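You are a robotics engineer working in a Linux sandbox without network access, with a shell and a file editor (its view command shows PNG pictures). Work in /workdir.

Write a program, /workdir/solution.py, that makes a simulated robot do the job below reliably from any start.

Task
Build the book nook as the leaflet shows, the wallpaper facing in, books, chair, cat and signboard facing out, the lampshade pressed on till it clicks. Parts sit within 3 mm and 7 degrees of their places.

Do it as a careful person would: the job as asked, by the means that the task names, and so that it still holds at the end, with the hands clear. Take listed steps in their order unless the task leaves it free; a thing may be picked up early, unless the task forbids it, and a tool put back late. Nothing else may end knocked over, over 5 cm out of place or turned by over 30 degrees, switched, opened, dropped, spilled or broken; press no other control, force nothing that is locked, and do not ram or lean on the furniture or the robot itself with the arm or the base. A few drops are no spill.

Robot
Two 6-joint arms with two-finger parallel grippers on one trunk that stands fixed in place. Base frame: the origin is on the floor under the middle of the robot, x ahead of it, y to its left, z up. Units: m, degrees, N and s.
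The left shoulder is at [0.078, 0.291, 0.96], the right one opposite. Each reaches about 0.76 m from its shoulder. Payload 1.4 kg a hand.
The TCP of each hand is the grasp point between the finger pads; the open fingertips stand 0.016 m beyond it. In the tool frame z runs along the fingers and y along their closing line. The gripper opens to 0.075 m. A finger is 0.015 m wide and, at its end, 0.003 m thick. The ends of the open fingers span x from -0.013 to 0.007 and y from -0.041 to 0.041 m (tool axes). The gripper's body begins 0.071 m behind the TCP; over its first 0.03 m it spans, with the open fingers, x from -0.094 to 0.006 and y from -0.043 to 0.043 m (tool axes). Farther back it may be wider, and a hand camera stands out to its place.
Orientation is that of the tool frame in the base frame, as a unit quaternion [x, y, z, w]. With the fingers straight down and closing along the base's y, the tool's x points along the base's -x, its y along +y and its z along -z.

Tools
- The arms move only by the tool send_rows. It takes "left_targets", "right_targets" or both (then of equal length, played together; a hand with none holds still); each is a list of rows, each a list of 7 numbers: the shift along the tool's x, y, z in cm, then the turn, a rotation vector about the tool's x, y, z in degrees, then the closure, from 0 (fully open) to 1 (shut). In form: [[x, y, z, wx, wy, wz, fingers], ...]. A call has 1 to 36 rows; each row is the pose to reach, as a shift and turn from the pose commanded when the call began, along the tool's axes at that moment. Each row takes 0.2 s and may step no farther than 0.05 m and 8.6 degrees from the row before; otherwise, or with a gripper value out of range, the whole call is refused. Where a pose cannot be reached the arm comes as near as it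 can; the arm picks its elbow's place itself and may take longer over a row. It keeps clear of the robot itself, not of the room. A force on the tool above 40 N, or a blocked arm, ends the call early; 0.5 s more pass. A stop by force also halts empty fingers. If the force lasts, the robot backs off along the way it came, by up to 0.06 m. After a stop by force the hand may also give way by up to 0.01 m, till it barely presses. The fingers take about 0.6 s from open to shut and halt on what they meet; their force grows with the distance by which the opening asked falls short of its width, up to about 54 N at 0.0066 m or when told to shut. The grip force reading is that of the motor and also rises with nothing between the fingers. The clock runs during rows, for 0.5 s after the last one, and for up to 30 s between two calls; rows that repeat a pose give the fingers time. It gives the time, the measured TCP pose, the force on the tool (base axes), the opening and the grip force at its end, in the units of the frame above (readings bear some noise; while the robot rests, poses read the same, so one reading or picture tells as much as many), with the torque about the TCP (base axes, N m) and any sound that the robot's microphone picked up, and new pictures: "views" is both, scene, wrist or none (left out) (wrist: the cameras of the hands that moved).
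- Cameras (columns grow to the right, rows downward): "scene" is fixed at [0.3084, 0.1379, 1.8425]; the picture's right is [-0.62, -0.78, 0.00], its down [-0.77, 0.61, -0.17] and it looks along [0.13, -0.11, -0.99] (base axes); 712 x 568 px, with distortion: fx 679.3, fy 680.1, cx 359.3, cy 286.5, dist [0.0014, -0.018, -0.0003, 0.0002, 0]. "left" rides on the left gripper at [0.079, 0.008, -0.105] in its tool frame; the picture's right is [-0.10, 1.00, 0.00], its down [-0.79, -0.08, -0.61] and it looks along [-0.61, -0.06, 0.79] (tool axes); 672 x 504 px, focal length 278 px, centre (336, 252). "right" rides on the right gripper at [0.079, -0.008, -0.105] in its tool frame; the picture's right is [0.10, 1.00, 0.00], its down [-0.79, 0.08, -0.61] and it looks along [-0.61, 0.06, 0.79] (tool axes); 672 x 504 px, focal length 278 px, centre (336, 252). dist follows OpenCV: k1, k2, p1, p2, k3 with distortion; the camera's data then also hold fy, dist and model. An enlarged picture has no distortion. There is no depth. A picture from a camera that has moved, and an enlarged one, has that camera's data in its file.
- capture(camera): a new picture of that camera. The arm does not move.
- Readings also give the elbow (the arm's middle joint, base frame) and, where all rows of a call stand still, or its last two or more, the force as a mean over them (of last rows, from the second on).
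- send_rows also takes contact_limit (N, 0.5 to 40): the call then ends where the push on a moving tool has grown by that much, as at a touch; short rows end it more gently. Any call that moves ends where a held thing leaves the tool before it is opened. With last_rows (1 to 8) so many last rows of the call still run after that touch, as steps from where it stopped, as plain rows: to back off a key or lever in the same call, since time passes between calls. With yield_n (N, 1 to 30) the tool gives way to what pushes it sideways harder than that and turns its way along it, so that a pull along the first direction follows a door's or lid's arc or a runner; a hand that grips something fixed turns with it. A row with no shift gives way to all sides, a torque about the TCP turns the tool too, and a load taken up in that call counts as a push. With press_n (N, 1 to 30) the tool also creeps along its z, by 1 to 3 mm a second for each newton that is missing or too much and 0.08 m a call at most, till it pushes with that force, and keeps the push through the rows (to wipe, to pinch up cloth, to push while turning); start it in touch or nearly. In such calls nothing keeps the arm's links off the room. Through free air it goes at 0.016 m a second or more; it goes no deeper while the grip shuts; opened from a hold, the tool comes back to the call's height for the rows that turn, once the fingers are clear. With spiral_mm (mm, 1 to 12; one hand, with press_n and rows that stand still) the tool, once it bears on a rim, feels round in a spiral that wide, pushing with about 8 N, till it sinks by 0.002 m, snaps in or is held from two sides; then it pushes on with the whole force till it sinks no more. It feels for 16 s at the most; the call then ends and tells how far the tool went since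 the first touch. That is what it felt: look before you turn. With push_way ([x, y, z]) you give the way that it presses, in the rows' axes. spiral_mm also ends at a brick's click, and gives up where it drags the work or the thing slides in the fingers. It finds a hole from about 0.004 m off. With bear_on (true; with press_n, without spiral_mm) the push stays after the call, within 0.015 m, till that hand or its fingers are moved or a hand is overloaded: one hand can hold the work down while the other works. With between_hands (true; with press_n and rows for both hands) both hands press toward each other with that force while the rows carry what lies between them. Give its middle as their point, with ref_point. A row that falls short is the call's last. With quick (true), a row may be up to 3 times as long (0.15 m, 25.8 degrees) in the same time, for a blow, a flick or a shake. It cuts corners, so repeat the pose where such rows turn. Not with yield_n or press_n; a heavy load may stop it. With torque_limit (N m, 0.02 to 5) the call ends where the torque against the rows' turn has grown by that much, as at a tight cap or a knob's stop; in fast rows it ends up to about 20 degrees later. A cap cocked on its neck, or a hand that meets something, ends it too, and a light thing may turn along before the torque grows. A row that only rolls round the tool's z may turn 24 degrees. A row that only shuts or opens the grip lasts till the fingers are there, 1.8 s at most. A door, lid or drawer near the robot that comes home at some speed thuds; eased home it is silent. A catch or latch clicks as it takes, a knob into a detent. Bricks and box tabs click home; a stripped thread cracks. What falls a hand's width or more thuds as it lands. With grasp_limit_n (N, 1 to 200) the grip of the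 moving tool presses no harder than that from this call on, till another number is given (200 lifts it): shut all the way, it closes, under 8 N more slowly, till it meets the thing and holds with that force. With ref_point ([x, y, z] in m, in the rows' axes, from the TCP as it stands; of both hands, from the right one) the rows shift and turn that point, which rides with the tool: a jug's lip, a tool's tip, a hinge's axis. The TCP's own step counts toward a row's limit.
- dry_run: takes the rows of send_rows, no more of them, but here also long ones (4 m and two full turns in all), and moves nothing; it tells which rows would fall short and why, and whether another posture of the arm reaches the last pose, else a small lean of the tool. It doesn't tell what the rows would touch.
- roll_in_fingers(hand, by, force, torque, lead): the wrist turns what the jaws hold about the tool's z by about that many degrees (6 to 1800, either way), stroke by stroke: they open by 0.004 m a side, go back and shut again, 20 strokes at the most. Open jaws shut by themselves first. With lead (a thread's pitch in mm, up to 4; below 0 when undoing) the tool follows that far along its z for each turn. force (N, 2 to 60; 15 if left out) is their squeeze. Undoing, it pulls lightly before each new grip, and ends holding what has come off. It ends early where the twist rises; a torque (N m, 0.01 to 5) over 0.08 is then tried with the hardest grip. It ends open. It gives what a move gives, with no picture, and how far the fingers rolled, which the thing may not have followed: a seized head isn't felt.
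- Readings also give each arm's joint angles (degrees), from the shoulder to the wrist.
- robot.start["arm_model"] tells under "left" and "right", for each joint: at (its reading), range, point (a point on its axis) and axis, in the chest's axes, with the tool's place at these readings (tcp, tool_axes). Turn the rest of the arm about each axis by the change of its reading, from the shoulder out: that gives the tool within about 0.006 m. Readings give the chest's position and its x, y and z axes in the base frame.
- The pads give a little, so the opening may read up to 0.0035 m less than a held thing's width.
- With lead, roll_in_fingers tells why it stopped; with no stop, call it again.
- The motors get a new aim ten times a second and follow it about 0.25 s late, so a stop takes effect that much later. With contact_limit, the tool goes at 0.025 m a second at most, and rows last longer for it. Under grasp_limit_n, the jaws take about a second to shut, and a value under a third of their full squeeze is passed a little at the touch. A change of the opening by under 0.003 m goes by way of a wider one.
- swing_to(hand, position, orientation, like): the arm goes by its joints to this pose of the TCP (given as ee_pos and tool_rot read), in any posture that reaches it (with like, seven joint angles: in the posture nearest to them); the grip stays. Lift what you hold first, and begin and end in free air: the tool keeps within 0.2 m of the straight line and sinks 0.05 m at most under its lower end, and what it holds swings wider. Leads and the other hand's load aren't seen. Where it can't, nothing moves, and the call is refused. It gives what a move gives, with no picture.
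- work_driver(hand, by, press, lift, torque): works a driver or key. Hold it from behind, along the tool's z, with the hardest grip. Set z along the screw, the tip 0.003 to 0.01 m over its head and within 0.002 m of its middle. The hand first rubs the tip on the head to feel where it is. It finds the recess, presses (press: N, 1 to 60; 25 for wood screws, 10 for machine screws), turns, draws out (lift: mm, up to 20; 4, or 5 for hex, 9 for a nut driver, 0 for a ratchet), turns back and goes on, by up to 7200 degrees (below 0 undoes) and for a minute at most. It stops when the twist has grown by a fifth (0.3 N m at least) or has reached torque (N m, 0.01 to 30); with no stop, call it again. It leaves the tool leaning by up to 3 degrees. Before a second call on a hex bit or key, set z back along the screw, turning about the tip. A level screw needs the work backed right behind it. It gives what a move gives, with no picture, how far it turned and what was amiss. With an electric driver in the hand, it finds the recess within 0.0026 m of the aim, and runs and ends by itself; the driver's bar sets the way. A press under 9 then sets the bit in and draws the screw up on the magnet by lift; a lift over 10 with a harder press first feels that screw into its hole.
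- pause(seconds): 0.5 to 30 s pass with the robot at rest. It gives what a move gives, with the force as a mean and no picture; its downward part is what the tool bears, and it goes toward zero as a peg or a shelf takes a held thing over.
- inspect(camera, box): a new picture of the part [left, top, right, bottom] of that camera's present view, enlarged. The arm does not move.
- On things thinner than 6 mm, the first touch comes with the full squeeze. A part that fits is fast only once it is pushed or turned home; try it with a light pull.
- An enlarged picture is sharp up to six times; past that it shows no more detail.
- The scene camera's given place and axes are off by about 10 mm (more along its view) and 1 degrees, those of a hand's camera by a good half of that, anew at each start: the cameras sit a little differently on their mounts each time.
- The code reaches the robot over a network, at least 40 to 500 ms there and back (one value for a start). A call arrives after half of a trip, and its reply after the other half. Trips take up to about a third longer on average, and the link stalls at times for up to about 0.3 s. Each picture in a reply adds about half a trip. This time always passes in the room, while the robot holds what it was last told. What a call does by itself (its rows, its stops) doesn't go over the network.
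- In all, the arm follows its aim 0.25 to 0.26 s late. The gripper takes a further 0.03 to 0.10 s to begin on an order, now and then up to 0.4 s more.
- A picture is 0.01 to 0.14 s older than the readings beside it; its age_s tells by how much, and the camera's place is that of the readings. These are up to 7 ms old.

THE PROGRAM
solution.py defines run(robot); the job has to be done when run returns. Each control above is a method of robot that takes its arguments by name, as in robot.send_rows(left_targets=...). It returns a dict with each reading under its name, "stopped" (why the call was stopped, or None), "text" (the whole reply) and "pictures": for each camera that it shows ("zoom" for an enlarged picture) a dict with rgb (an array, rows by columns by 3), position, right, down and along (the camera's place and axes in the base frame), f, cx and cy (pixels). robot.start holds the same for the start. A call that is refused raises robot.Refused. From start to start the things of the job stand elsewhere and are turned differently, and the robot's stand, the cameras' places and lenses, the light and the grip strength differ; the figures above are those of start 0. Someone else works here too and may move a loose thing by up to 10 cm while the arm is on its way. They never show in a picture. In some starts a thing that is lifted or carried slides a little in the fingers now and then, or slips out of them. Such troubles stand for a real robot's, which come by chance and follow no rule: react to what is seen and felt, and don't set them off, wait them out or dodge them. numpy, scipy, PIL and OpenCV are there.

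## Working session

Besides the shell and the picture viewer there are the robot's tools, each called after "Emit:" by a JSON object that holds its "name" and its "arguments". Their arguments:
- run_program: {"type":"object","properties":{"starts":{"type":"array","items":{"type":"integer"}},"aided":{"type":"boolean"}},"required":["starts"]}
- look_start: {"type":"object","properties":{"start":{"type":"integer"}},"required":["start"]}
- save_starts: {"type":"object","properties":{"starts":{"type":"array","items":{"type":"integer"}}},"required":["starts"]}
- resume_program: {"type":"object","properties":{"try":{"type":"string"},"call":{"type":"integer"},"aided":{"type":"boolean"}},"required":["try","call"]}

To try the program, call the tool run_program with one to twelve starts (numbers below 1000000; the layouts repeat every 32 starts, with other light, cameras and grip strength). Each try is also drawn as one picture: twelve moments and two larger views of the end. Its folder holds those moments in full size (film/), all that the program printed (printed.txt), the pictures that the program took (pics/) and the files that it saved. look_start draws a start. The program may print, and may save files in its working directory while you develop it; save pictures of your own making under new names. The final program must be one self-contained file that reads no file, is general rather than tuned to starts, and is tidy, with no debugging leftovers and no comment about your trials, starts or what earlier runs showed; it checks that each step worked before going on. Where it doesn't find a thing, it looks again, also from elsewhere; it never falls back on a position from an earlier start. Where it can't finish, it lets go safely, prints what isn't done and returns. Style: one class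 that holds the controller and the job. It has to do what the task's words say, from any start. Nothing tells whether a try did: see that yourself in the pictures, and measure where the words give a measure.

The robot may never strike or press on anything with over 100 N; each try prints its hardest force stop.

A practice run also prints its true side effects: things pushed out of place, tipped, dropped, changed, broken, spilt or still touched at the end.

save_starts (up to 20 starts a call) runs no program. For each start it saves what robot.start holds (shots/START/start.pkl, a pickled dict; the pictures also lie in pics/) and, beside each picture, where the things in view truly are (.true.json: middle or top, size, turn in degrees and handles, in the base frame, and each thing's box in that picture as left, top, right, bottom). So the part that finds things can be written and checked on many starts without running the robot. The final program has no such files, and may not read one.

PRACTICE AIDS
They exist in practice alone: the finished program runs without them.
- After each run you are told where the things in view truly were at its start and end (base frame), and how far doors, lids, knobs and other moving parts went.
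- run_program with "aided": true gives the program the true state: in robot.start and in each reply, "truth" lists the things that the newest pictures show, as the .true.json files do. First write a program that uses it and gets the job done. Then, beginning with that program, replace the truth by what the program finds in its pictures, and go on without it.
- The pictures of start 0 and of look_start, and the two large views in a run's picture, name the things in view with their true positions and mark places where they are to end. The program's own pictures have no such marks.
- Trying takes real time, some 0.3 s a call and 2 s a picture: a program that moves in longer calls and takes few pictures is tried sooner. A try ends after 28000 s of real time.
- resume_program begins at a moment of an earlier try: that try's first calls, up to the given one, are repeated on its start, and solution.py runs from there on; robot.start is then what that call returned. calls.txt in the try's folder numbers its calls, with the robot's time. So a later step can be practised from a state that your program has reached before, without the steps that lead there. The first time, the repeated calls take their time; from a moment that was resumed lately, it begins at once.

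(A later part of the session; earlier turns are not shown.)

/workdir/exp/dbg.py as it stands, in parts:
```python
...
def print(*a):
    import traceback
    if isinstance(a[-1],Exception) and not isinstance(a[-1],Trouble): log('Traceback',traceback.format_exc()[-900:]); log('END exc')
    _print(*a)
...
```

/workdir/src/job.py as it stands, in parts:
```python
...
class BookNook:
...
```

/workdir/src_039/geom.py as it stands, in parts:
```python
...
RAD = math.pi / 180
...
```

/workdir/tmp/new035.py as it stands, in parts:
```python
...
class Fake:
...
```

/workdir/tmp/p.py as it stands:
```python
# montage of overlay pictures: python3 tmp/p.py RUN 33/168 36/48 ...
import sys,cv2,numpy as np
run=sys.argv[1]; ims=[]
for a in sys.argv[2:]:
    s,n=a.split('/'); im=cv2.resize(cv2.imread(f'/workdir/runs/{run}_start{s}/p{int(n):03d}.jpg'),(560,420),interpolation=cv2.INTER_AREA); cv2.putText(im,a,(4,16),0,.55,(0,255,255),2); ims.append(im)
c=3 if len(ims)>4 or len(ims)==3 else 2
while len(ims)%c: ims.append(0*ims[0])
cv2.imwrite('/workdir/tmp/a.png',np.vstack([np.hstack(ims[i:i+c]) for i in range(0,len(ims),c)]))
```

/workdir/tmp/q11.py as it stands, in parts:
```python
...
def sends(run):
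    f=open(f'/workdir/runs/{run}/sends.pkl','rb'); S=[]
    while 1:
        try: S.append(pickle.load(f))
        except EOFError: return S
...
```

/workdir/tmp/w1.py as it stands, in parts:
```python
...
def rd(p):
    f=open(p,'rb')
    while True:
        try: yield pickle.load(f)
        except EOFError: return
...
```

```bash
cd /workdir && python3 tmp/p.py 039 105/93 105/94 105/100 108/197 108/199 108/206; sed -n '/> mount blue shelf/,/APPROVE.*blue/p' runs/039_start105/log.txt | grep -v "blue shelf 0\|green shelf 0" | cut -c1-150 | head -60; cat > tmp/t15.py <<'E'
exec(open('/workdir/tmp/w1.py').read().split("if __name__")[0])
Fake.Refused=KeyError; job=BookNook(Fake(32)); arms={a.side:a for a in job.arms}
for st,a,b in ((105,194,203),(108,484,530)):
    for s in rd(f'/workdir/runs/039_start{st}/sends.pkl'):
        if a<=s['call']<=b and s['by'] not in('push',): print(st,s['call'],s['by'],s['side'][0],'q',(s['q']/RAD).round(0),'aim-q',((s['aims'][-1]-s['q'])/RAD).round(1),'lag',(s['lag']/RAD).round(1),np.round(s['F'],0))
print(arms['left'].limits/RAD)
E
python3 tmp/t15.py | cut -c1-200
```

```text
> mount blue shelf gap 19 in hand [ -6.   -0.1 -29.2  34.5   0.3 176.4] t394 c195 cpu64
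      fit p92 r floor 0.99 n424 d [-4.1 -1.9  6.9  1.   1.4  0.1] sd [2.1 2.3 1.8 0.3 0.3 0.4] 0.1s
    look p92 blue shelf before [-2.8  1.6 20.7  0.7 -0.8 -0.1] after [-0.2  5.  12.  -0.2 -2.6 -0.3] 
      fit p93 r floor 0.96 n427 d [-0.9  1.9 -1.8 -0.3 -0.2  0. ] sd [1.5 1.7 1.3 0.2 0.2 0.3] 0.1s
    look p93 blue shelf before [-3.2  2.8 17.6  0.2 -0.1 -0.3] after [-2.   0.5 19.4  0.4 -0.1 -0.2] 
      fit p94 r floor 0.20 n424 d [-0.4  1.4 -0.8  0.2  0.1  0.2] sd [1.5 1.7 1.4 0.2 0.2 0.3] 0.1s
      fit p94 r floor 0.23 n432 d [-10.3   4.2   2.4   0.1   0.5   0.8] sd [4.3 4.4 1.4 0.2 0.2 2. ] 0.1s
      fit p94 r floor 0.20 n450 d [-16.7   8.9   1.7  -0.3   0.3  -5.5] sd [20.1 20.1  1.4  0.2  0.2  6. ] 0.2s
!! TROUBLE the floor is not where it was t406 c202 p94
> review t409 c203 cpu65
      fit p96 s floor 0.94 n535 d [-0.6  0.2  0.5  0.  -0.   0.4] sd [5.6 5.5 0.6 0.1 0.1 3.7] 0.1s
      fit p96 s floor 0.27 n548 d [-4.2 15.8 -0.1  0.   0.   0.3] sd [5.5 5.6 0.6 0.1 0.1 3.7] 0.1s
      fit p96 s floor 0.36 n541 d [ 0.7  0.   0.6 -0.   0.   0.3] sd [5.6 5.5 0.6 0.1 0.1 3.7] 0.1s
      fit p96 s floor 0.20 n528 d [14.7  4.7 -0.1 -0.   0.   0.3] sd [5.5 5.6 0.6 0.1 0.1 3.7] 0.1s
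    recognise floor 1.54 [392.8  69.6 755.  -97.1]
      fit p96 s floor 0.94 n535 d [-0.1 -0.1  0.5  0.  -0.   0. ] sd [5.6 5.5 0.6 0.1 0.1 3.7] 0.1s
  > explore [] t418 c207 cpu67
> mount blue shelf gap 19 in hand [ -6.1  -0.2 -29.   35.6   0.1 176.2] t418 c207 cpu67
      fit p97 r floor 0.13 n423 d [-2.2 -1.6  0.4  0.   0.1  0.2] sd [1.8 2.1 1.8 0.3 0.3 0.3] 0.1s
      fit p97 r floor 0.17 n421 d [ 4.5 -3.7  0.2  0.1 -0.2 -2.3] sd [4.4 4.5 1.8 0.3 0.3 2. ] 0.1s
      fit p97 r floor 0.31 n423 d [22.1 -7.1 -9.5 -0.2 -1.2  5.1] sd [20.1 20.1  1.8  0.3  0.3  6. ] 0.1s
!! TROUBLE the floor is not where it was t431 c210 p97
> review t433 c211 cpu68
      fit p99 s floor 0.94 n533 d [-0.34  0.39  0.49  0.04 -0.01 -0.06] sd [5.6 5.5 0.5 0.1 0.1 3.7] 0.1s
      fit p99 s floor 0.27 n549 d [-3.9 15.5 -0.1  0.  -0.  -0.2] sd [5.5 5.6 0.5 0.1 0.1 3.7] 0.1s
      fit p99 s floor 0.38 n541 d [ 0.5 -0.1  0.6 -0.   0.  -0.2] sd [5.6 5.5 0.5 0.1 0.1 3.7] 0.1s
      fit p99 s floor 0.19 n530 d [14.6  4.7  0.  -0.   0.  -0.2] sd [5.5 5.6 0.5 0.1 0.1 3.7] 0.1s
    recognise floor 1.54 [392.8  69.6 755.  -97.1]
      fit p99 s floor 0.94 n533 d [-0.12 -0.09  0.49  0.04 -0.01  0.  ] sd [5.6 5.5 0.5 0.1 0.1 3.7] 0.1s
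  > explore [] t442 c215 cpu70
> mount blue shelf gap 19 in hand [ -6.1  -0.2 -29.   35.6   0.1 176.2] t442 c215 cpu70
      fit p100 r floor 0.18 n425 d [-0.4 -2.3 -0.1 -0.1 -0.2 -0.2] sd [1.8 2.  1.8 0.3 0.3 0.3] 0.1s
      fit p100 r floor 0.17 n429 d [-1.2 -2.7  0.2 -0.1 -0.1 -1.6] sd [4.4 4.5 1.8 0.3 0.3 2. ] 0.1s
      fit p100 r floor 0.97 n428 d [ 11.4 -10.6 -12.8  -2.3  -2.7   0.2] sd [20.1 20.1  1.8  0.3  0.3  6. ] 0.2s
    look p100 blue shelf before [ 3.5 -3.5 11.8 -1.2 -3.   0.2] after [-4.1  4.1 27.9  1.1 -0.5 -0. ] 
      fit p101 r floor 0.20 n412 d [ 1.7  3.4 -2.2  0.2 -0.1 -0.2] sd [1.3 1.6 1.1 0.2 0.2 0.2] 0.1s
      fit p101 r floor 0.21 n434 d [-4.8  4.8 -3.3 -0.  -0.3  1.7] sd [4.2 4.3 1.1 0.2 0.2 2. ] 0.1s
      fit p101 r floor 0.18 n423 d [-27.8  19.4   1.5   0.1   0.2   3.5] sd [20.  20.1  1.1  0.2  0.2  6. ] 0.2s
!! TROUBLE the floor is not where it was t458 c220 p101
> review t460 c221 cpu71
      fit p103 s floor 0.94 n544 d [ 0.2  0.7  0.5 -0.  -0.   0.1] sd [5.6 5.5 0.5 0.1 0.1 3.7] 0.1s
      fit p103 s floor 0.26 n544 d [-3.7 14.9 -0.   0.   0.   0. ] sd [5.5 5.6 0.5 0.1 0.1 3.7] 0.1s
      fit p103 s floor 0.39 n540 d [-0.1 -0.3  0.6 -0.   0.   0.1] sd [5.6 5.5 0.5 0.1 0.1 3.7] 0.1s
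      fit p103 s floor 0.19 n539 d [14.3  5.4  0.  -0.   0.   0.1] sd [5.5 5.6 0.5 0.1 0.1 3.7] 0.1s
    recognise floor 1.54 [393.2  70.2 755.  -97.1]
      fit p103 s floor 0.94 n544 d [-0.1 -0.1  0.5 -0.  -0.  -0. ] sd [5.6 5.5 0.5 0.1 0.1 3.7] 0.1s
  > explore [] t470 c225 cpu73
> set_down [ 340. -290.  740.   90.] 864 t470 c225 cpu73
  > let_go t482 c229 cpu73
> take right blue shelf lean 30 head 180 skew 0 [ 367.8 -320.2  739.9 -179.8] t485 c232 cpu74
> mount blue shelf gap 19.2 in hand [  -6.9   -0.2  -29.3  -46.2    0.  -174. ] t493 c239 cpu75
      fit p109 r floor 0.99 n433 d [-3.   0.8  2.9  0.2  0.4  0.2] sd [1.8 2.1 1.7 0.3 0.3 0.3] 0.1s
    look p109 blue shelf before [ 1.3 -0.1 22.3 -0.1 -2.9 -0.1] after [ 3.8 -0.4 18.9 -0.3 -3.3 -0.3] 
      fit p110 r floor 0.98 n418 d [ 0.1   0.07  0.13 -0.11  0.01 -0.05] sd [0.8 1.  0.5 0.1 0.1 0.2] 0.1s
    look p110 blue shelf before [ 1.4 -0.6  8.3 -1.3 -1.5 -0.1] after [ 1.3 -0.8  8.3 -1.1 -1.5 -0.1] 
      fit p111 r floor 0.97 n421 d [ 0.46  0.47  0.06  0.02 -0.03 -0.03] sd [0.9 1.  0.8 0.1 0.1 0.3] 0.1s
    look p111 blue shelf before [ 0.45  0.05  0.   -0.21 -0.24 -0.07] after [-0.   -0.42 -0.06 -0.19 -0.22 -0.04] 
  > let_go t504 c246 cpu76
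      fit p112 r floor 0.97 n492 d [-1.  -0.7  0.4  0.1  0.1  0. ] sd [0.8 0.9 0.7 0.1 0.1 0.2] 0.1s
    APPROVE p112 blue shelf True [ 0.17 -0.25 -0.01 -0.08 -0.24  0.09]
105 194 go r q [ 14.  65.  48.  78.  22. 110.] aim-q [-0.  -1.3 -0.2  0.2 -0.1 -0.1] lag [ 0.  -0.  -0.2  0.1 -0.   0. ] [-1. -1. -2.]
105 196 follow r q [ 43.  72.  17.  77. -13. -34.] aim-q [ 0.2  2.2 -3.2  2.4 -0.5 -0.5] lag [ 0.  -0.  -0.2  0.1 -0.   0. ] [-3. -3.  0.]
105 198 go r q [ 43.  63.  34.  67. -14. -34.] aim-q [-0.4 -0.1  0.5  0.1 -0.7  0. ] lag [ 0.   0.  -0.2  0.1 -0.   0. ] [6. 4. 0.]
105 200 go r q [ 43.  72.  20.  78. -14. -34.] aim-q [-0.3  1.8 -5.2  2.1 -0.4 -0.1] lag [ 0.   0.  -0.2  0.2 -0.   0. ] [4. 3. 0.]
105 201 go r q [ 43.  63.  34.  66. -14. -34.] aim-q [0.  0.7 0.1 1.1 0.2 0.1] lag [ 0.   0.1 -0.3  0.2 -0.   0. ] [-1. -1.  0.]
105 203 go r q [ 43.  69.  22.  75. -14. -34.] aim-q [ 0.  -1.9  1.6 -0.8  0.1  0. ] lag [ 0.   0.1 -0.3  0.2 -0.   0. ] [ 1.  1. -1.]
108 485 go l q [-33.  51.  48.  86.  -3.  29.] aim-q [-0.2  0.9 -0.9  0.8 -0.3 -0.4] lag [-0.  -0.2  0.1 -0.2 -0.  -0. ] [-6.  4. -1.]
108 487 press l q [-33.  51.  49.  84.  -3.  29.] aim-q [-0.1  0.4  1.1 -0.4  0.3 -0.2] lag [-0.  -0.2  0.1 -0.1 -0.  -0. ] [ 2. -2.  4.]
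108 488 press l q [-32.  49.  53.  82.  -3.  29.] aim-q [ 0.4 -0.2  1.9  0.5 -0.6  0.2] lag [-0.  -0.2  0.1 -0.1 -0.  -0. ] [ 5. -5.  3.]
108 489 press l q [-32.  48.  54.  82.  -3.  29.] aim-q [ 0.4  0.2  1.   1.3 -0.8  0.2] lag [-0.  -0.2  0.1 -0.1 -0.  -0. ] [ 6. -3.  2.]
108 490 press l q [-32.  48.  56.  80.  -2.  30.] aim-q [ 0.2 -0.4  1.1 -0.4  0.   0.2] lag [-0.  -0.2  0.1 -0.1 -0.  -0. ] [ 0. -1.  2.]
108 491 press l q [-32.  45.  61.  74.  -1.  30.] aim-q [-0.   2.   0.1 -0.8  0.3 -0.1] lag [-0.  -0.2  0.1 -0.1 -0.  -0. ] [-5.  4.  3.]
108 492 relax l q [-31.  45.  61.  74.  -1.  30.] aim-q [-0.  -0.   0.4 -0.6  0.2  0.1] lag [-0.  -0.2  0.1 -0.1 -0.  -0. ] [-3.  2. -1.]
108 494 go l q [-31.  45.  58.  77.  -1.  30.] aim-q [-0.  -0.9 -0.5  0.5 -0.1 -0.2] lag [-0.  -0.2  0.1 -0.1 -0.  -0. ] [-2.  2. -2.]
108 495 go l q [-33.  53.  45.  87.  -3.  29.] aim-q [-0.3  1.  -0.9  0.8 -0.6 -0.7] lag [-0.  -0.2  0.1 -0.1 -0.  -0. ] [-7.  5. -2.]
108 497 go l q [-33.  58.  34.  86.  -4.  29.] aim-q [ 0.1  0.2  0.2  1.6 -0.1 -0.2] lag [-0.  -0.2  0.1 -0.1 -0.  -0. ] [-6.  4. -2.]
108 498 go l q [-32.  54.  44.  87.  -3.  29.] aim-q [ 0.  -1.3  1.1  0.6  0.3  0.2] lag [-0.  -0.2  0.1 -0.1 -0.  -0. ] [ 7. -6.  1.]
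108 500 go l q [-32.  57.  35.  86.  -3.  29.] aim-q [-0.   0.4 -0.4  1.6 -0.4 -0.3] lag [-0.  -0.2  0.1 -0.1 -0.  -0. ] [-11.   6.  -3.]
108 501 go l q [-32.  53.  45.  87.  -3.  29.] aim-q [ 0.  -1.2  0.7  0.5  0.   0.1] lag [-0.  -0.2  0.1 -0.  -0.  -0. ] [ 6. -5.  2.]
108 503 press l q [-33.  52.  47.  85.  -3.  29.] aim-q [-0.1 -0.4  1.3  0.2 -0.1 -0. ] lag [-0.  -0.2  0.1 -0.  -0.  -0. ] [ 8. -5.  3.]
108 504 press l q [-32.  49.  52.  82.  -3.  29.] aim-q [ 0.4  0.1  1.3  1.5 -0.5  0.5] lag [-0.  -0.2  0.1 -0.  -0.  -0. ] [ 6. -5.  4.]
108 505 press l q [-32.  49.  53.  83.  -4.  29.] aim-q [ 0.2  0.4  0.9  1.8 -0.6  0.3] lag [-0.  -0.2  0.1 -0.  -0.  -0. ] [ 8. -5.  4.]
108 506 press l q [-32.  48.  54.  81.  -3.  29.] aim-q [ 0.   0.   1.9 -0.6  0.4  0.3] lag [-0.  -0.2  0.1 -0.  -0.  -0. ] [ 5. -3.  6.]
108 508 press l q [-32.  45.  60.  74.  -1.  30.] aim-q [-0.1  2.6  0.6 -0.4  0.1 -0.3] lag [-0.  -0.2  0.1 -0.  -0.  -0. ] [-7.  3.  4.]
108 509 relax l q [-31.  45.  59.  75.  -0.  30.] aim-q [-0.1  0.1  0.4 -0.4 -0.  -0.1] lag [-0.  -0.2  0.1 -0.  -0.  -0. ] [ 3. -2.  1.]
108 511 go l q [-31.  45.  55.  78.  -0.  30.] aim-q [ 0.1  0.1 -0.1  0.2  0.1 -0.1] lag [-0.  -0.2  0.1 -0.  -0.  -0. ] [-5.  4. -2.]
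108 512 go l q [-33.  55.  41.  87.  -3.  29.] aim-q [-0.3  0.3  0.2  1.  -0.5 -0.5] lag [-0.  -0.2  0.1 -0.  -0.  -0. ] [-6.  6. -3.]
108 514 go l q [-32.  59.  32.  85.  -3.  28.] aim-q [ 0.2  0.7 -0.6  2.7  0.2 -0.3] lag [-0.  -0.2  0.1 -0.  -0.  -0. ] [-8.  5. -4.]
108 515 go l q [-33.  54.  42.  87.  -3.  29.] aim-q [-0.1 -0.8  0.3  0.9  0.   0.1] lag [-0.  -0.2  0.1  0.  -0.  -0. ] [-1.  1. -2.]
108 517 go l q [-32.  59.  32.  85.  -3.  28.] aim-q [ 0.1  0.4  0.   2.1 -0.2 -0.1] lag [-0.  -0.2  0.1  0.1 -0.  -0. ] [-7.  5. -3.]
108 518 go l q [-32.  55.  42.  87.  -3.  29.] aim-q [ 0.2 -0.8  0.1  0.8  0.2  0.3] lag [-0.  -0.2  0.1  0.1 -0.  -0. ] [ 6. -6.  2.]
108 520 press l q [-33.  53.  46.  86.  -4.  28.] aim-q [-0.1  0.2  0.4  1.7 -0.4 -0.3] lag [-0.  -0.2  0.1  0.1 -0.  -0. ] [ 8. -5.  3.]
108 521 press l q [-32.  51.  49.  84.  -4.  29.] aim-q [ 0.5 -0.   1.5  1.5 -0.7  0.5] lag [-0.  -0.2  0.1  0.1 -0.  -0. ] [ 4. -4.  3.]
108 522 press l q [-32.  50.  50.  85.  -4.  29.] aim-q [ 0.4  0.5  0.6  1.8 -0.5  0.3] lag [-0.  -0.2  0.1  0.1 -0.  -0. ] [-3. -1.  2.]
108 523 press l q [-32.  49.  52.  83.  -3.  29.] aim-q [ 0.2  0.4  1.2 -0.4  0.6  0.5] lag [-0.  -0.2  0.1  0.1 -0.  -0. ] [ 6. -3.  5.]
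108 525 press l q [-32.  47.  57.  76.  -1.  29.] aim-q [ 0.   2.5  0.7 -0.3  0.  -0.1] lag [-0.  -0.2  0.1  0.1 -0.  -0. ] [-6.  4.  4.]
108 526 relax l q [-32.  47.  58.  76.  -1.  29.] aim-q [-0.1  0.3  0.2 -0.1 -0.  -0.1] lag [-0.  -0.2  0.1  0.1 -0.  -0. ] [-3.  1.  0.]
108 528 go l q [-32.  47.  54.  80.  -1.  29.] aim-q [ 0.   0.4 -0.2  0.3  0.  -0.1] lag [-0.  -0.2  0.1  0.1 -0.  -0. ] [-8.  5. -3.]
108 529 go l q [-33.  56.  39.  86.  -4.  28.] aim-q [-0.1  0.3  0.3  1.2 -0.4 -0.4] lag [-0.  -0.2  0.1  0.1 -0.  -0. ] [-8.  6. -3.]
[[-173.  -88.    2.  -88.  -88. -118.]
 [ 148.  118.  175.   88.   88.  118.]]
```

View /workdir/tmp/a.png

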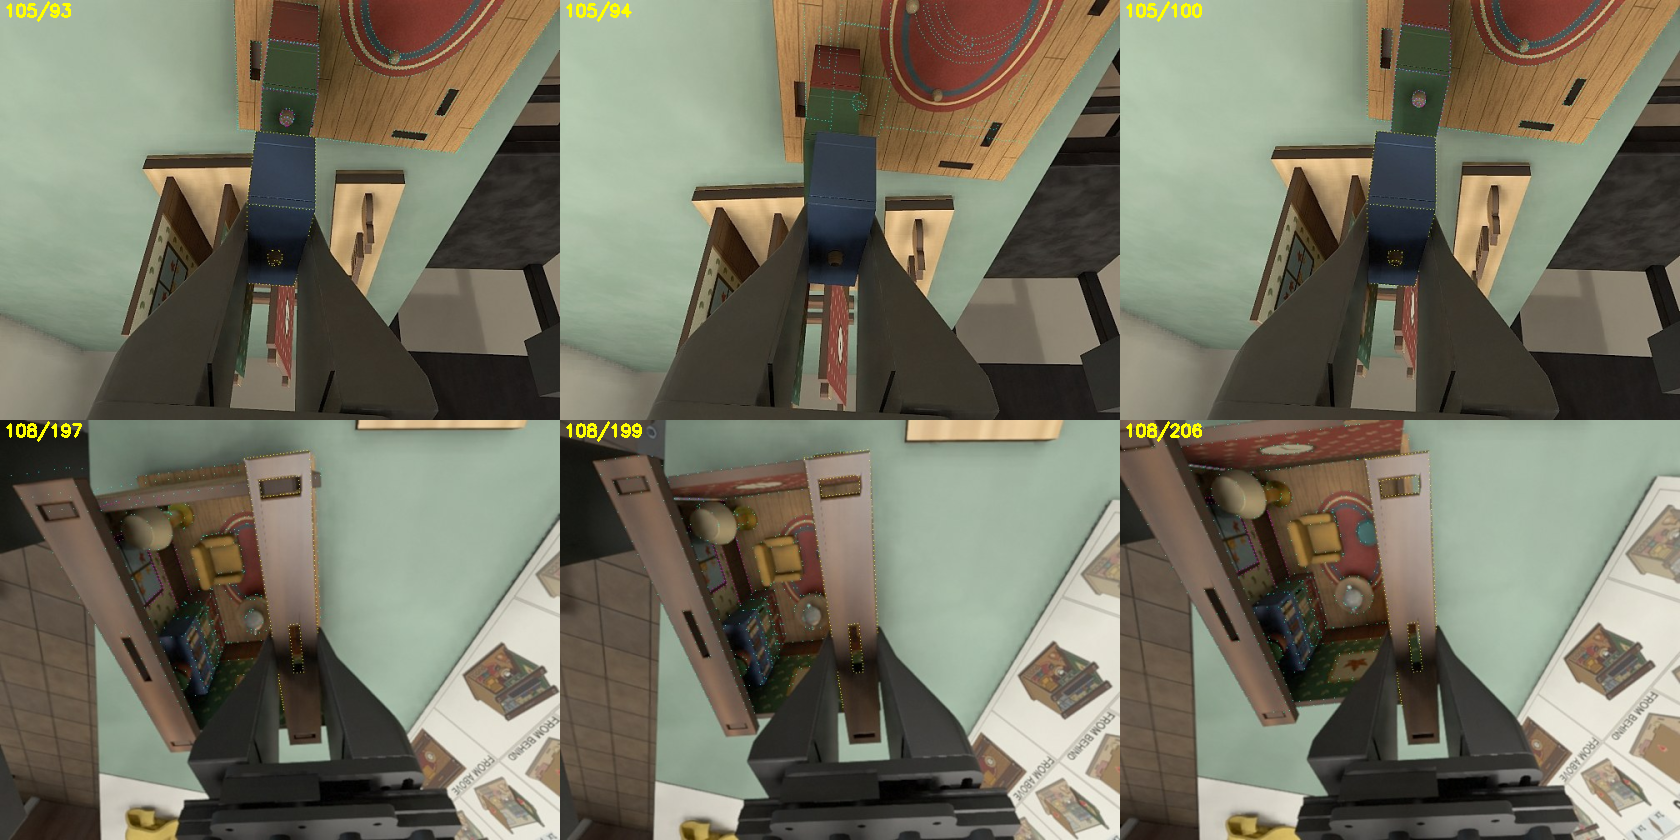

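```bash
cd /workdir; wc -l src/*.py; cat src/job.py | sed -n 1,420p
```

```text
   232 src/arm.py
   133 src/belief.py
   185 src/eyes.py
    99 src/geom.py
  1249 src/job.py
   274 src/kit.py
   248 src/room.py
   298 src/vision.py
  2718 total


# ---------------------------------------------------------------- the job

SEARCH_ORDER = ["floor", "wall rack", "leaflet", "small rack", "back beam", "front beam", "armchair", "blue shelf",
                "green shelf", "red shelf", "table disc", "lampshade", "teapot", "footstool", "pot plant", "lamp stand",
                "table leg"]
MISTAKES = {"floor": turns(4), "wall rack": turns(4), "small rack": turns(2), "armchair": turns(4), "teapot": turns(12),
            "leaflet": [shift(x * MM) for x in (0, 50, -50, 100, -100, 150, -150)]}
NEARBY = from_vectors(np.array(list(itertools.product((-4, -2, 0, 2, 4), (-4, -2, 0, 2, 4), (0,)))) * MM)
SLACK, PLAY = 5 * MM, np.array([0.5 * MM, 0.5 * MM, 0.2 * MM, 2.5 * RAD, 0.2 * RAD, 0.5 * RAD])
LIKELY, SURE, PLAIN = 0.85, 1.15, 1.3
MOST_STEPS, MOST_TROUBLES, MOST_SLIDES, MOST_RIGHTINGS = 120, 8, 12, 5
FRONTED = ("leaflet", "wall rack", "small rack")
SIDED = ("red shelf", "green shelf", "blue shelf", "armchair", "teapot")


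class Trouble(Exception):
    """A step did not go as planned; perhaps a thing has to be searched for anew."""

    def __init__(self, text, lost=None):
        super().__init__(text)
        self.lost = lost


class Halt(Trouble):
    """An arm stopped short of its aim."""


class BookNook:
    def __init__(self, robot):
        self.robot, self.belief, self.random = robot, Belief(), np.random.default_rng(0)
        self.arms = [Arm(robot.start, side, self.belief) for side in ("left", "right")]
        self.scene = SceneCamera(robot.start, self.belief)
        self.things = {kind.name: Thing(kind, self.belief) for kind in kit()}
        self.floor, self.parts = self.things["floor"], list(self.things.values())[4:]
        self.rack, self.shade, self.mat, self.unsure = self.things["wall rack"], self.things["lampshade"], None, set()
        self.clicked, self.setbacks = False, (Trouble, robot.Refused, ValueError)
        self.site, self.home, self.berth, self.ready, self.leaving = None, None, None, False, False
        self.lost, self.ghosts, self.troubles, self.slides, self.rightings = set(), [], 0, 0, 0

    # ------------------------------------------------------------ driving the arms

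    def send(self, arm, aims, closure=None):
        """Plays rows to these poses, which are given as the motors read them."""
        arm.closure = arm.closure if closure is None else closure
        for first in range(0, len(aims), 36):
            rows = [[*(to_vector(inv(arm.aim) @ aim) * ROW).tolist(), arm.closure] for aim in aims[first:first + 36]]
            reply = self.robot.send_rows(**{arm.side + "_targets": rows})
            arm.note(reply)
            arm.aim, heard = aims[first + len(rows) - 1], reply["text"].partition("heard")[2]
            self.clicked |= arm.load is self.shade and ("snap" in heard or "click" in heard)
            halted = reply["stopped"] or "out of reach" in reply["text"] and "out of reach"
            if halted:
                arm.aim, arm.adrift = arm.forward(arm.angles + arm.lag), True
            if arm.load and arm.gap < max(arm.held_gap - 3 * MM, 1.5 * MM):
                raise Trouble(f"the {arm.load.name} left the hand", arm.load)
            if halted:
                raise Halt(f"the {arm.side} arm stopped: {halted}")

    def swing(self, arm, aim):
        arm.note(self.robot.swing_to(hand=arm.side, position=aim[:3, 3].tolist(),
                                     orientation=Rotation.from_matrix(aim[:3, :3]).as_quat().tolist()))
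        arm.aim, arm.adrift = aim, False

    def play(self, arm, angles, closure=None):
        """Sends rows to these aims of the joints, with more rows where a step is too long."""
        rows, last = [], arm.aim
        for aim in map(arm.forward, np.clip(angles, arm.limits[0] + 0.5 * RAD, arm.limits[1] - 0.5 * RAD)):
            way = to_vector(inv(last) @ aim)
            count = math.ceil(max(np.linalg.norm(way[:3]) / 0.045, np.linalg.norm(way[3:]) / (8.3 * RAD), 1e-6))
            rows += [blend(last, aim, (k + 1) / count) for k in range(count)]
            last = aim
        self.send(arm, rows, closure)

    def go(self, arm, target, step=0.012):
        """A straight move through free air to a true pose."""
        start, here = arm.angles, arm.pose
        way = to_vector(inv(here) @ target)
        shares = eased(2 + math.ceil(max(np.linalg.norm(way[:3]) / step, np.linalg.norm(way[3:]) / (4 * RAD))))
        angles = arm.motor_angles(np.array([blend(here, target, share) for share in np.r_[0, shares]]))
        self.play(arm, angles + arm.lead(angles[-1], start))
        arm.learn_lag(start)

    def follow(self, arm, states, closure=None):
        """Goes through free air along these states, one in each row."""
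        angles = np.r_[[arm.angles], arm.motor_angles(poses_of(states))]
        before = angles[np.maximum(np.arange(len(angles)) - 2, 0)]
        self.play(arm, (angles + arm.lead(angles, before))[1:], closure)
        arm.learn_lag(before[-1])

    def press(self, arm, stations, point, step, yielding=-UP, onward=False):
        """Goes through true poses, each with the force that a point, given in the tool's frame, is to exert.

        A force that is just a number bears down. The joints' friction is allowed for as if the point were yielding
        in this direction. Onward, the push of the last call goes on unbroken.
        """
        poses, forces = ([one] for one in (arm.pressing if onward else (arm.pose, np.zeros(3))))
        for target, force in stations:
            here, felt, force = poses[-1], forces[-1], force if np.ndim(force) else -force * UP
            turned = np.linalg.norm(to_vector(inv(here) @ target)[3:])
            count = math.ceil(max(math.dist(apply(here, point), apply(target, point)) / step, 0.06 * turned / step,
                                  np.abs((force - felt) / (0.5, 0.5, 3)).max(), 1))
            poses += [blend(here, target, (k + 1) / count) for k in range(count)]
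            forces += [felt + (force - felt) * (k + 1) / count for k in range(count)]
        angles, farther = (arm.motor_angles(shift(*yielding * far) @ np.array(poses)) for far in (0, 1.5 * MM))
        rows = np.arange(len(angles))
        ways = angles[np.maximum(rows, 2).clip(0, rows[-1])] - angles[np.maximum(rows - 2, 0)]
        ways += (farther - angles) * np.any(forces, axis=1)[:, None]
        arm.pressing = poses[-1], forces[-1]
        self.play(arm, (angles + arm.lead(ways, 0) + [arm.bend(q, force, point) for q, force in zip(angles, forces)])[onward:])
        self.belief.fade(arm.side + " slop", np.full(6, 0.7), np.full(6, 0.06 * RAD))

    def relax(self, arm):
        """Takes back all push but a little downward, so that the hand stays where it is when it lets go."""
        aim, slack = arm.solve(arm.aim)[0], arm.angles + arm.lag + arm.bend(arm.angles, -0.8 * UP, TIP)
        self.play(arm, [(aim + slack) / 2, slack])

    def set_gap(self, arm, gap):
        self.send(arm, [arm.aim], float(np.clip(1 - gap / OPEN, 0, 1)))

    # ------------------------------------------------------------ seeing

    def bodies(self, without=()):
        return [thing.body for thing in self.things.values() if thing.known and thing not in without] + [ROBOT_STAND]

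    def with_load(self, thing):
        return [thing] + [part for part in self.parts if part.parent is thing]

    def wobbly(self, board):
        """The walls on a board that can lean in their slots: all but those that a beam ties together."""
        tied = [name for part in self.parts if part.seated for name in part.kind.on]
        return [part for part in self.with_load(board)[1:] if part.name.endswith("wall") and part.name not in tied]

    def free_arms(self):
        return [arm for arm in self.arms if not arm.load]

    def obstacles(self, arm):
        """All that a hand must keep clear of on its way. An arm that holds something fences off its whole side."""
        return self.bodies([arm.load]) + self.ghosts + [other.fence for other in self.arms if other is not arm and other.load]

    def limbs(self, eye):
        """What of the robot may hide things from a camera."""
        hands = [body for arm in self.arms for body in arm.bodies]
        return hands + [arm.links(arm.angles) for arm in self.arms if eye is self.scene]

    def picture(self, eye, points=None, rim=12):
        """A new view, enlarged to these points."""
        eye.lens.pose, low, high = eye.camera, np.zeros(2), eye.lens.size
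        if points is not None:
            pixels = eye.lens.project(points)
            low, high = np.maximum(pixels.min(0) - rim, 0), np.minimum(pixels.max(0) + rim, eye.lens.size)
        half = np.clip(((high - low) / eye.lens.size).max(), 1 / 5, 1) * eye.lens.size / 2
        middle = np.clip((low + high) / 2, half, eye.lens.size - half)
        reply = self.robot.inspect(camera=eye.side, box=[int(v) for v in np.r_[middle - half, middle + half]])
        view = View(reply["pictures"]["zoom"], eye.camera)
        if eye.balance is None:
            eye.balance = mat_balance(view)
        if eye.balance is not None:
            view.balance = eye.balance
        return view

    def expected(self, eye, thing):
        """Derivative and covariance of a thing's pose as this camera sees it."""
        _, slope = self.belief.linear(lambda: inv(eye.camera) @ thing.pose, eye.eye_keys + thing.keys)
        return slope, self.belief.variance(slope) + np.diag(spread(0.1, 0.1, 0.05, 0.05) ** 2)

    def outline(self, eye, *things):
        """Points that a picture must take in to show these things wherever they may be."""
        points = []
        for thing in things:
            slack = 2.5 * np.sqrt(np.diag(self.expected(eye, thing)[1])[:3].max()) + 2 * MM
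            middle = (thing.shape.low + thing.shape.high) / 2
            points.append(apply(thing.pose, thing.shape.corners + slack * np.sign(thing.shape.corners - middle)))
        return np.concatenate(points)

    def fit(self, eye, view, thing, more=np.zeros(6), apart=()):
        """Lays a thing and its load onto a view, within what is known of its place and this much more."""
        view.pose, group = eye.camera, [one for one in self.with_load(thing) if one not in apart]
        prior = self.expected(eye, thing)[1] + as_root(more) @ as_root(more).T
        bodies = [one.body for one in group]
        fit = Fit(view, bodies, prior, in_line(view.eye, bodies, self.bodies(group) + self.limbs(eye)) + [BACKDROP])
        return fit.search(int(np.clip(3 * blur_of(view, bodies, prior), 6, 90)))

    def colour(self, eye, view, thing, motion):
        """How well the colours in a view agree with a thing after this motion; at most 0.6."""
        group = self.with_load(thing)
        colours = Colours(view, in_line(view.eye, [thing.body], self.bodies(group) + self.limbs(eye)))
        return min(colours.scores([Body(one.shape, motion @ one.pose) for one in group], count=250)[0][0], 0.6)

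    def accept(self, eye, view, thing, fit, slides=()):
        """Learns from a fit, after the likeliest of these slides in the fingers if the fit calls for one.

        A hand's camera always sees the held part alike, so its size there counts for little.
        """
        evidence, pull = with_model_error(fit, view.eye, thing.body, (0.4 if thing.parent is eye else 0.12) * MM)
        covariance, options = self.expected(eye, thing)[1], [np.zeros(6), *slides]
        odds = [plausibility(covariance + as_root(more) @ as_root(more).T, evidence, pull) for more in options]
        thing.loosen(options[np.argmax(odds - 3.0 * np.sign(range(len(options))))])
        self.belief.learn(self.expected(eye, thing)[0], evidence, pull)

    def match(self, eye, view, thing, wider, enough, apart=()):
        """Finds a thing in a view and learns from it. If it is not where expected, the wider spreads are tried."""
        best, used = self.fit(eye, view, thing, apart=apart), np.zeros(6)
        for more in wider:
            if best.support < (0.9 if thing.parent is eye else 0.8):
                fit = self.fit(eye, view, thing, more, apart)
                if fit.support > best.support + 0.08:
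                    best, used = fit, more
        plain = best.support >= enough - 0.15 * (thing is self.floor and best.count > 300)
        if best.count < 25 or not plain and best.support + self.colour(eye, view, thing, best.motion) < max(enough, 0.6) + 0.2:
            return False
        thing.loosen(used)
        self.accept(eye, view, thing, best, wider if thing.parent is eye and not thing.name.endswith("wall") else ())
        return True

    def see(self, eye, view, thing, *wider, enough=0.6):
        """Finds a thing with all that stands on it; walls that may lean in their slots are found on their own."""
        walls = self.wobbly(thing)
        found = thing is self.floor and walls and self.match(eye, view, thing, wider, enough, walls)
        for wall in walls:
            self.match(eye, view, wall, [PLAY], 0.75)
        return found or self.match(eye, view, thing, wider, enough)

    def bearing(self, eye, thing, at):
        """What the colours in a view tell of a thing's pose: its direction and, roughly, its turn."""
        sight, size = unit(apply(inv(at), eye.camera[:3, 3])), np.ptp(thing.shape.corners, axis=0).max()
        information = np.zeros((6, 6))
        information[:3, :3] = (np.eye(3) - np.outer(sight, sight)) / (2 * MM + 0.02 * size) ** 2
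        information[5, 5] = 1 / (2 * RAD + 5 * MM / size) ** 2
        return information

    def assume(self, eye, thing, at):
        """Takes a thing to stand on the table where this camera seems to show it."""
        thing.put(None, at, spread(100, 0.3, 0.05, 30 if thing.kind.symmetry else 0.05))
        self.belief.learn(self.expected(eye, thing)[0], self.bearing(eye, thing, at), np.zeros(6))

    def recognise(self, eye, view, thing, at, trust=0.0, mistakes=None):
        """How well a view shows a thing near this pose, or off it by a likely mistake, and its pose there.

        Trust favours the given pose. In doubt, the leaflet and the racks face the robot, for whom they were set out.
        """
        found = []
        for k, mistake in enumerate(MISTAKES.get(thing.name, turns(1)) if mistakes is None else mistakes):
            self.assume(eye, thing, at @ mistake)
            fit = self.fit(eye, view, thing)
            there = fit.motion @ thing.pose
            place = view.on_level(view.project(there[:3, 3]), at[2, 3])
            merit = (fit.count > 25) * (fit.support + self.colour(eye, view, thing, fit.motion))
            merit += trust * (k == 0) - 0.2 * (thing.name in FRONTED and there[0, 1] < 0.5)
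            found.append((merit, upright(*place, yaw_of(there))))
        thing.local = None
        return max(found, key=lambda entry: entry[0])

    def find(self, thing, eye, view):
        """Searches a whole view for a loose thing by its colours, and makes sure of it in enlarged views."""
        thing.local, view.pose = None, eye.camera
        group = [Body(one.shape, np.eye(4) if one is thing else one.relative) for one in self.with_load(thing)]
        colours, tried = Colours(view, self.bodies() + self.limbs(eye)), []
        for score, at in colours.search(group, thing.kind.symmetry, bounds(self.mat)):
            if score > 0.2 and not any(merit > PLAIN for merit, *_ in tried):
                self.assume(eye, thing, at)
                zoom = self.picture(eye, self.outline(eye, *self.with_load(thing)))
                tried.append((*self.recognise(eye, zoom, thing, at), zoom))
        merit, at, zoom = max(tried, key=lambda entry: entry[0], default=(0, None, None))
        if tried and merit <= SURE and thing.kind.symmetry:
            _, likeliest, its_zoom = tried[0]
            again = *self.recognise(eye, its_zoom, thing, likeliest, mistakes=turns(24)), its_zoom
            merit, at, zoom = again if again[0] > SURE else (merit, at, zoom)
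        if merit > (LIKELY if eye is self.scene else SURE):
            self.assume(eye, thing, at)
            self.see(eye, zoom, thing, enough=0.3)
            self.unsure |= {thing.name} & set(SIDED)
        return thing.known

    def survey(self):
        """Finds with the fixed camera all that it shows."""
        view = self.picture(self.scene)
        self.mat = outline_of_mat(view)
        for thing in self.things.values():
            thing.local = None
        for name, (rack, x, y) in RACKED.items():
            self.things[name].put(self.things[rack], shift(x * MM, y * MM), spread(0.4, 0.2, 0.5, 0.3))
        for name in SEARCH_ORDER:
            self.find(self.things[name], self.scene, view)

    def see_fingers(self, arm):
        """Finds where the hand's camera truly sits from the open fingers in its picture."""
        body = arm.bodies[0]
        view = self.picture(arm, apply(body.pose, grid((-10, 10), (-55, 55), (-35, 28), pitch=200)))
        slope = self.belief.linear(lambda: inv(arm.camera) @ arm.pose, arm.eye_keys)[1]
        fit = Fit(view, [body], self.belief.variance(slope) + np.diag(spread(0.3, 0.3, 0.1, 0.1) ** 2)).search(60)
        if fit.support > 0.6:
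            weaken = np.linalg.inv(np.eye(6) + fit.evidence @ np.diag(spread(0.5, 0.5, 1.5, 1.5) ** 2))
            self.belief.learn(slope, weaken @ fit.evidence, weaken @ (fit.evidence + fit.prior) @ fit.vector)
        return fit.support > 0.6

    def viewpoints(self, arm, middle, ground):
        """Poses near a point that the empty hand can take at ease, well above this height."""
        states = np.r_[middle[:2], ground, math.atan2(*(middle - arm.base)[1::-1]), 0] + self.random.uniform(
            (-0.3, -0.28, 0.04, -1.9, -0.3), (0.15, 0.28, 0.2, 1.9, 0.8), (6000, 5))
        poses = poses_of(states)
        _, joints, stretch = arm.solve(poses)
        poses = poses[(joints > 8 * RAD) & (stretch > 15 * MM) & (states[:, 0] > 0.25)][:900]
        return poses[Room(self.obstacles(arm), ground).clearance(poses, self.hand_cloud(arm, OPEN)) > 0.025]

    def shown(self, arm, poses, points, room):
        """For each pose of the hand and each point, whether the hand's camera would show it."""
        cameras = poses @ arm.mount
        x, y, z = np.einsum("nji,nkj->ink", cameras[:, :3, :3], points - cameras[:, None, :3, 3])
        shown = (np.abs(x) < 0.8 * z) & (y < -0.12 * z) & (y > -0.7 * z)
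        i, k = np.nonzero(shown)
        shown[i, k] = room.in_sight(cameras[i, :3, 3], points[k])
        return shown

    def calibrate(self, arm):
        """Learns an arm's errors from views of the floor plate out of very different postures."""
        middle = self.floor.pose[:3, 3]
        poses = self.viewpoints(arm, middle, TABLE_Z + 0.14)
        poses = poses[self.shown(arm, poses, middle[None], Room(self.bodies([self.floor])))[:, 0]]
        distance = np.linalg.norm((poses @ arm.mount)[:, :3, 3] - middle, axis=1)
        poses = poses[distance < np.percentile(distance, 70)]
        q, chosen, fingers, views = arm.solve(poses)[0], [], False, 0
        for _ in range(5):
            apart = np.linalg.norm((q[:, None] - q[chosen]) * (3, 2, 1.5, 1.5, 1.5, 0.7), axis=2).min(1, initial=9)
            chosen.append(int(np.argmax(apart)))
        for k in sorted(chosen, key=lambda k: q[k, 5]):
            self.travel(arm, poses[k], OPEN)
            view = self.picture(arm, self.outline(arm, self.floor) if views else None)
            fingers = fingers or self.see_fingers(arm)
            self.glimpse(arm, view, self.floor)
            views += self.see(arm, view, self.floor)
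        return fingers and views >= 3

    def glimpse(self, eye, view, thing):
        """Learns from the colours alone where a view shows a thing, if that is only roughly known."""
        view.pose = eye.camera
        slope, covariance = self.expected(eye, thing)
        if blur_of(view, [thing.body], covariance) > 12:
            colours = Colours(view, self.limbs(eye))
            score, at = colours.align([Body(thing.shape, np.eye(4))], thing.pose, 2 * covariance, 1600, 9)
            information = self.bearing(eye, thing, at) + np.diag(spread(10, 10, 3, 3) ** -2.0)
            if score > 0.3:
                self.belief.learn(slope, information, information @ to_vector(inv(thing.pose) @ at))

    def face(self, part):
        """Takes a free hand to where its camera sees a part well from before or behind, and tells which."""
        low, high = part.shape.low, part.shape.high
        middle, room = apply(part.pose, (0, 0, high[2] / 2)), Room(self.bodies([part]))
        faces, options = apply(part.pose, [(0, low[1], high[2] / 2), (0, high[1], high[2] / 2)]), []
        for arm in self.free_arms():
            poses = self.viewpoints(arm, middle, TABLE_Z + 0.03)
            sight = (poses @ arm.mount)[:, :3, 3] - middle
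            facing = unit(sight) @ part.pose[:3, 1]
            shown = self.shown(arm, poses, faces, room)[np.arange(len(poses)), np.int32(facing > 0)]
            merit = shown * np.minimum(np.abs(facing), 0.6) / np.maximum(np.linalg.norm(sight, axis=1), 0.17)
            options += [(merit[k], arm, poses[k]) for k in np.argsort(-merit)[:3] if merit[k]]
        for _, arm, target in sorted(options, key=lambda option: -option[0]):
            if self.way(arm, state_of(target, arm), OPEN) is not None:
                self.travel(arm, target, OPEN)
                return arm
        return None

    def identify(self, arm, part, trust):
        """Finds how a loose part is turned, in a second round from the place that the first has found.

        Gives the view and how well it shows the part.
        """
        view, before = self.picture(arm, self.outline(arm, part), 25), part.pose
        first = self.recognise(arm, view, part, before, trust)
        second = self.recognise(arm, view, part, pose(before[:3, :3], first[1][:3, 3]), trust)
        merit, at = max(first, second, key=lambda entry: entry[0])
        self.assume(arm, part, at)
        self.see(arm, view, part, enough=0.3)
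        return view, merit

    def examine(self, part):
        """Tells from close by which way a part faces."""
        arm = self.face(part)
        if not arm:
            raise Trouble(f"the {part.name} cannot be seen from close by", part)
        view, merit = self.identify(arm, part, 0.06)
        if merit < 0.75:
            raise Trouble(f"the {part.name} is not where it was", part)
        if part.name.endswith("shelf") and not books_in_front(view, part.pose):
            self.assume(arm, part, part.pose @ turn(2, math.pi))
            self.see(arm, view, part, enough=0.3)
        self.unsure.discard(part.name)

    def review(self):
        """Makes sure with the fixed camera that the loose things stand where they are believed to, or finds them anew."""
        self.park(*self.arms)
        view = self.picture(self.scene)
        loose = [thing for thing in self.things.values() if not thing.parent and not thing.seated]
        for thing in [thing for thing in loose if thing.known]:
            group = self.with_load(thing)
            score, seen = Colours(view, self.bodies(group) + self.limbs(self.scene)).scores([one.body for one in group], NEARBY)
            if thing in self.lost or seen.mean() > 0.5 and score.max() < 0.22:
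                self.ghosts += [one.body for one in group]
                thing.local = None
        self.lost = set()
        missing = [thing for thing in map(self.things.get, SEARCH_ORDER) if thing.local is None]
        self.explore([thing for thing in missing if not self.find(thing, self.scene, view)], view)
        self.ghosts = [body for body in self.ghosts if not self.things[body.name].known]

    def explore(self, missing, view):
        """Searches with the hands' cameras, first where the fixed camera does not see."""
        if not missing:
            return
        spots = np.stack(np.meshgrid(np.arange(0.25, 0.8, 0.04), np.arange(-0.6, 0.75, 0.04), TABLE_Z + 0.01), -1).reshape(-1, 3)
        room = Room(self.bodies())
        spots = spots[(inside(bounds(self.mat), spots) > -0.03) & room.in_sight(spots + UP, spots)]
        hidden = np.isfinite(cast(view.eye, unit(spots - view.eye), self.bodies() + self.limbs(self.scene))[0])
        wanted = np.where(hidden | ~view.inside(view.project(spots), 10), 1.0, 0.05)
        for ghost in [ghost for ghost in self.ghosts if self.things[ghost.name] in missing]:
            wanted[np.linalg.norm(spots[:, :2] - ghost.pose[:2, 3], axis=1) < 0.13] *= 10
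        options = [(arm, self.viewpoints(arm, arm.base + (0.45, 0, 0), TABLE_Z + 0.12)[:150]) for arm in self.free_arms()]
        shown = [self.shown(arm, poses, spots, room) & (np.linalg.norm(spots - poses[:, None, :3, 3], axis=2) < 0.38)
                 for arm, poses in options]
        for _ in range(8):
```

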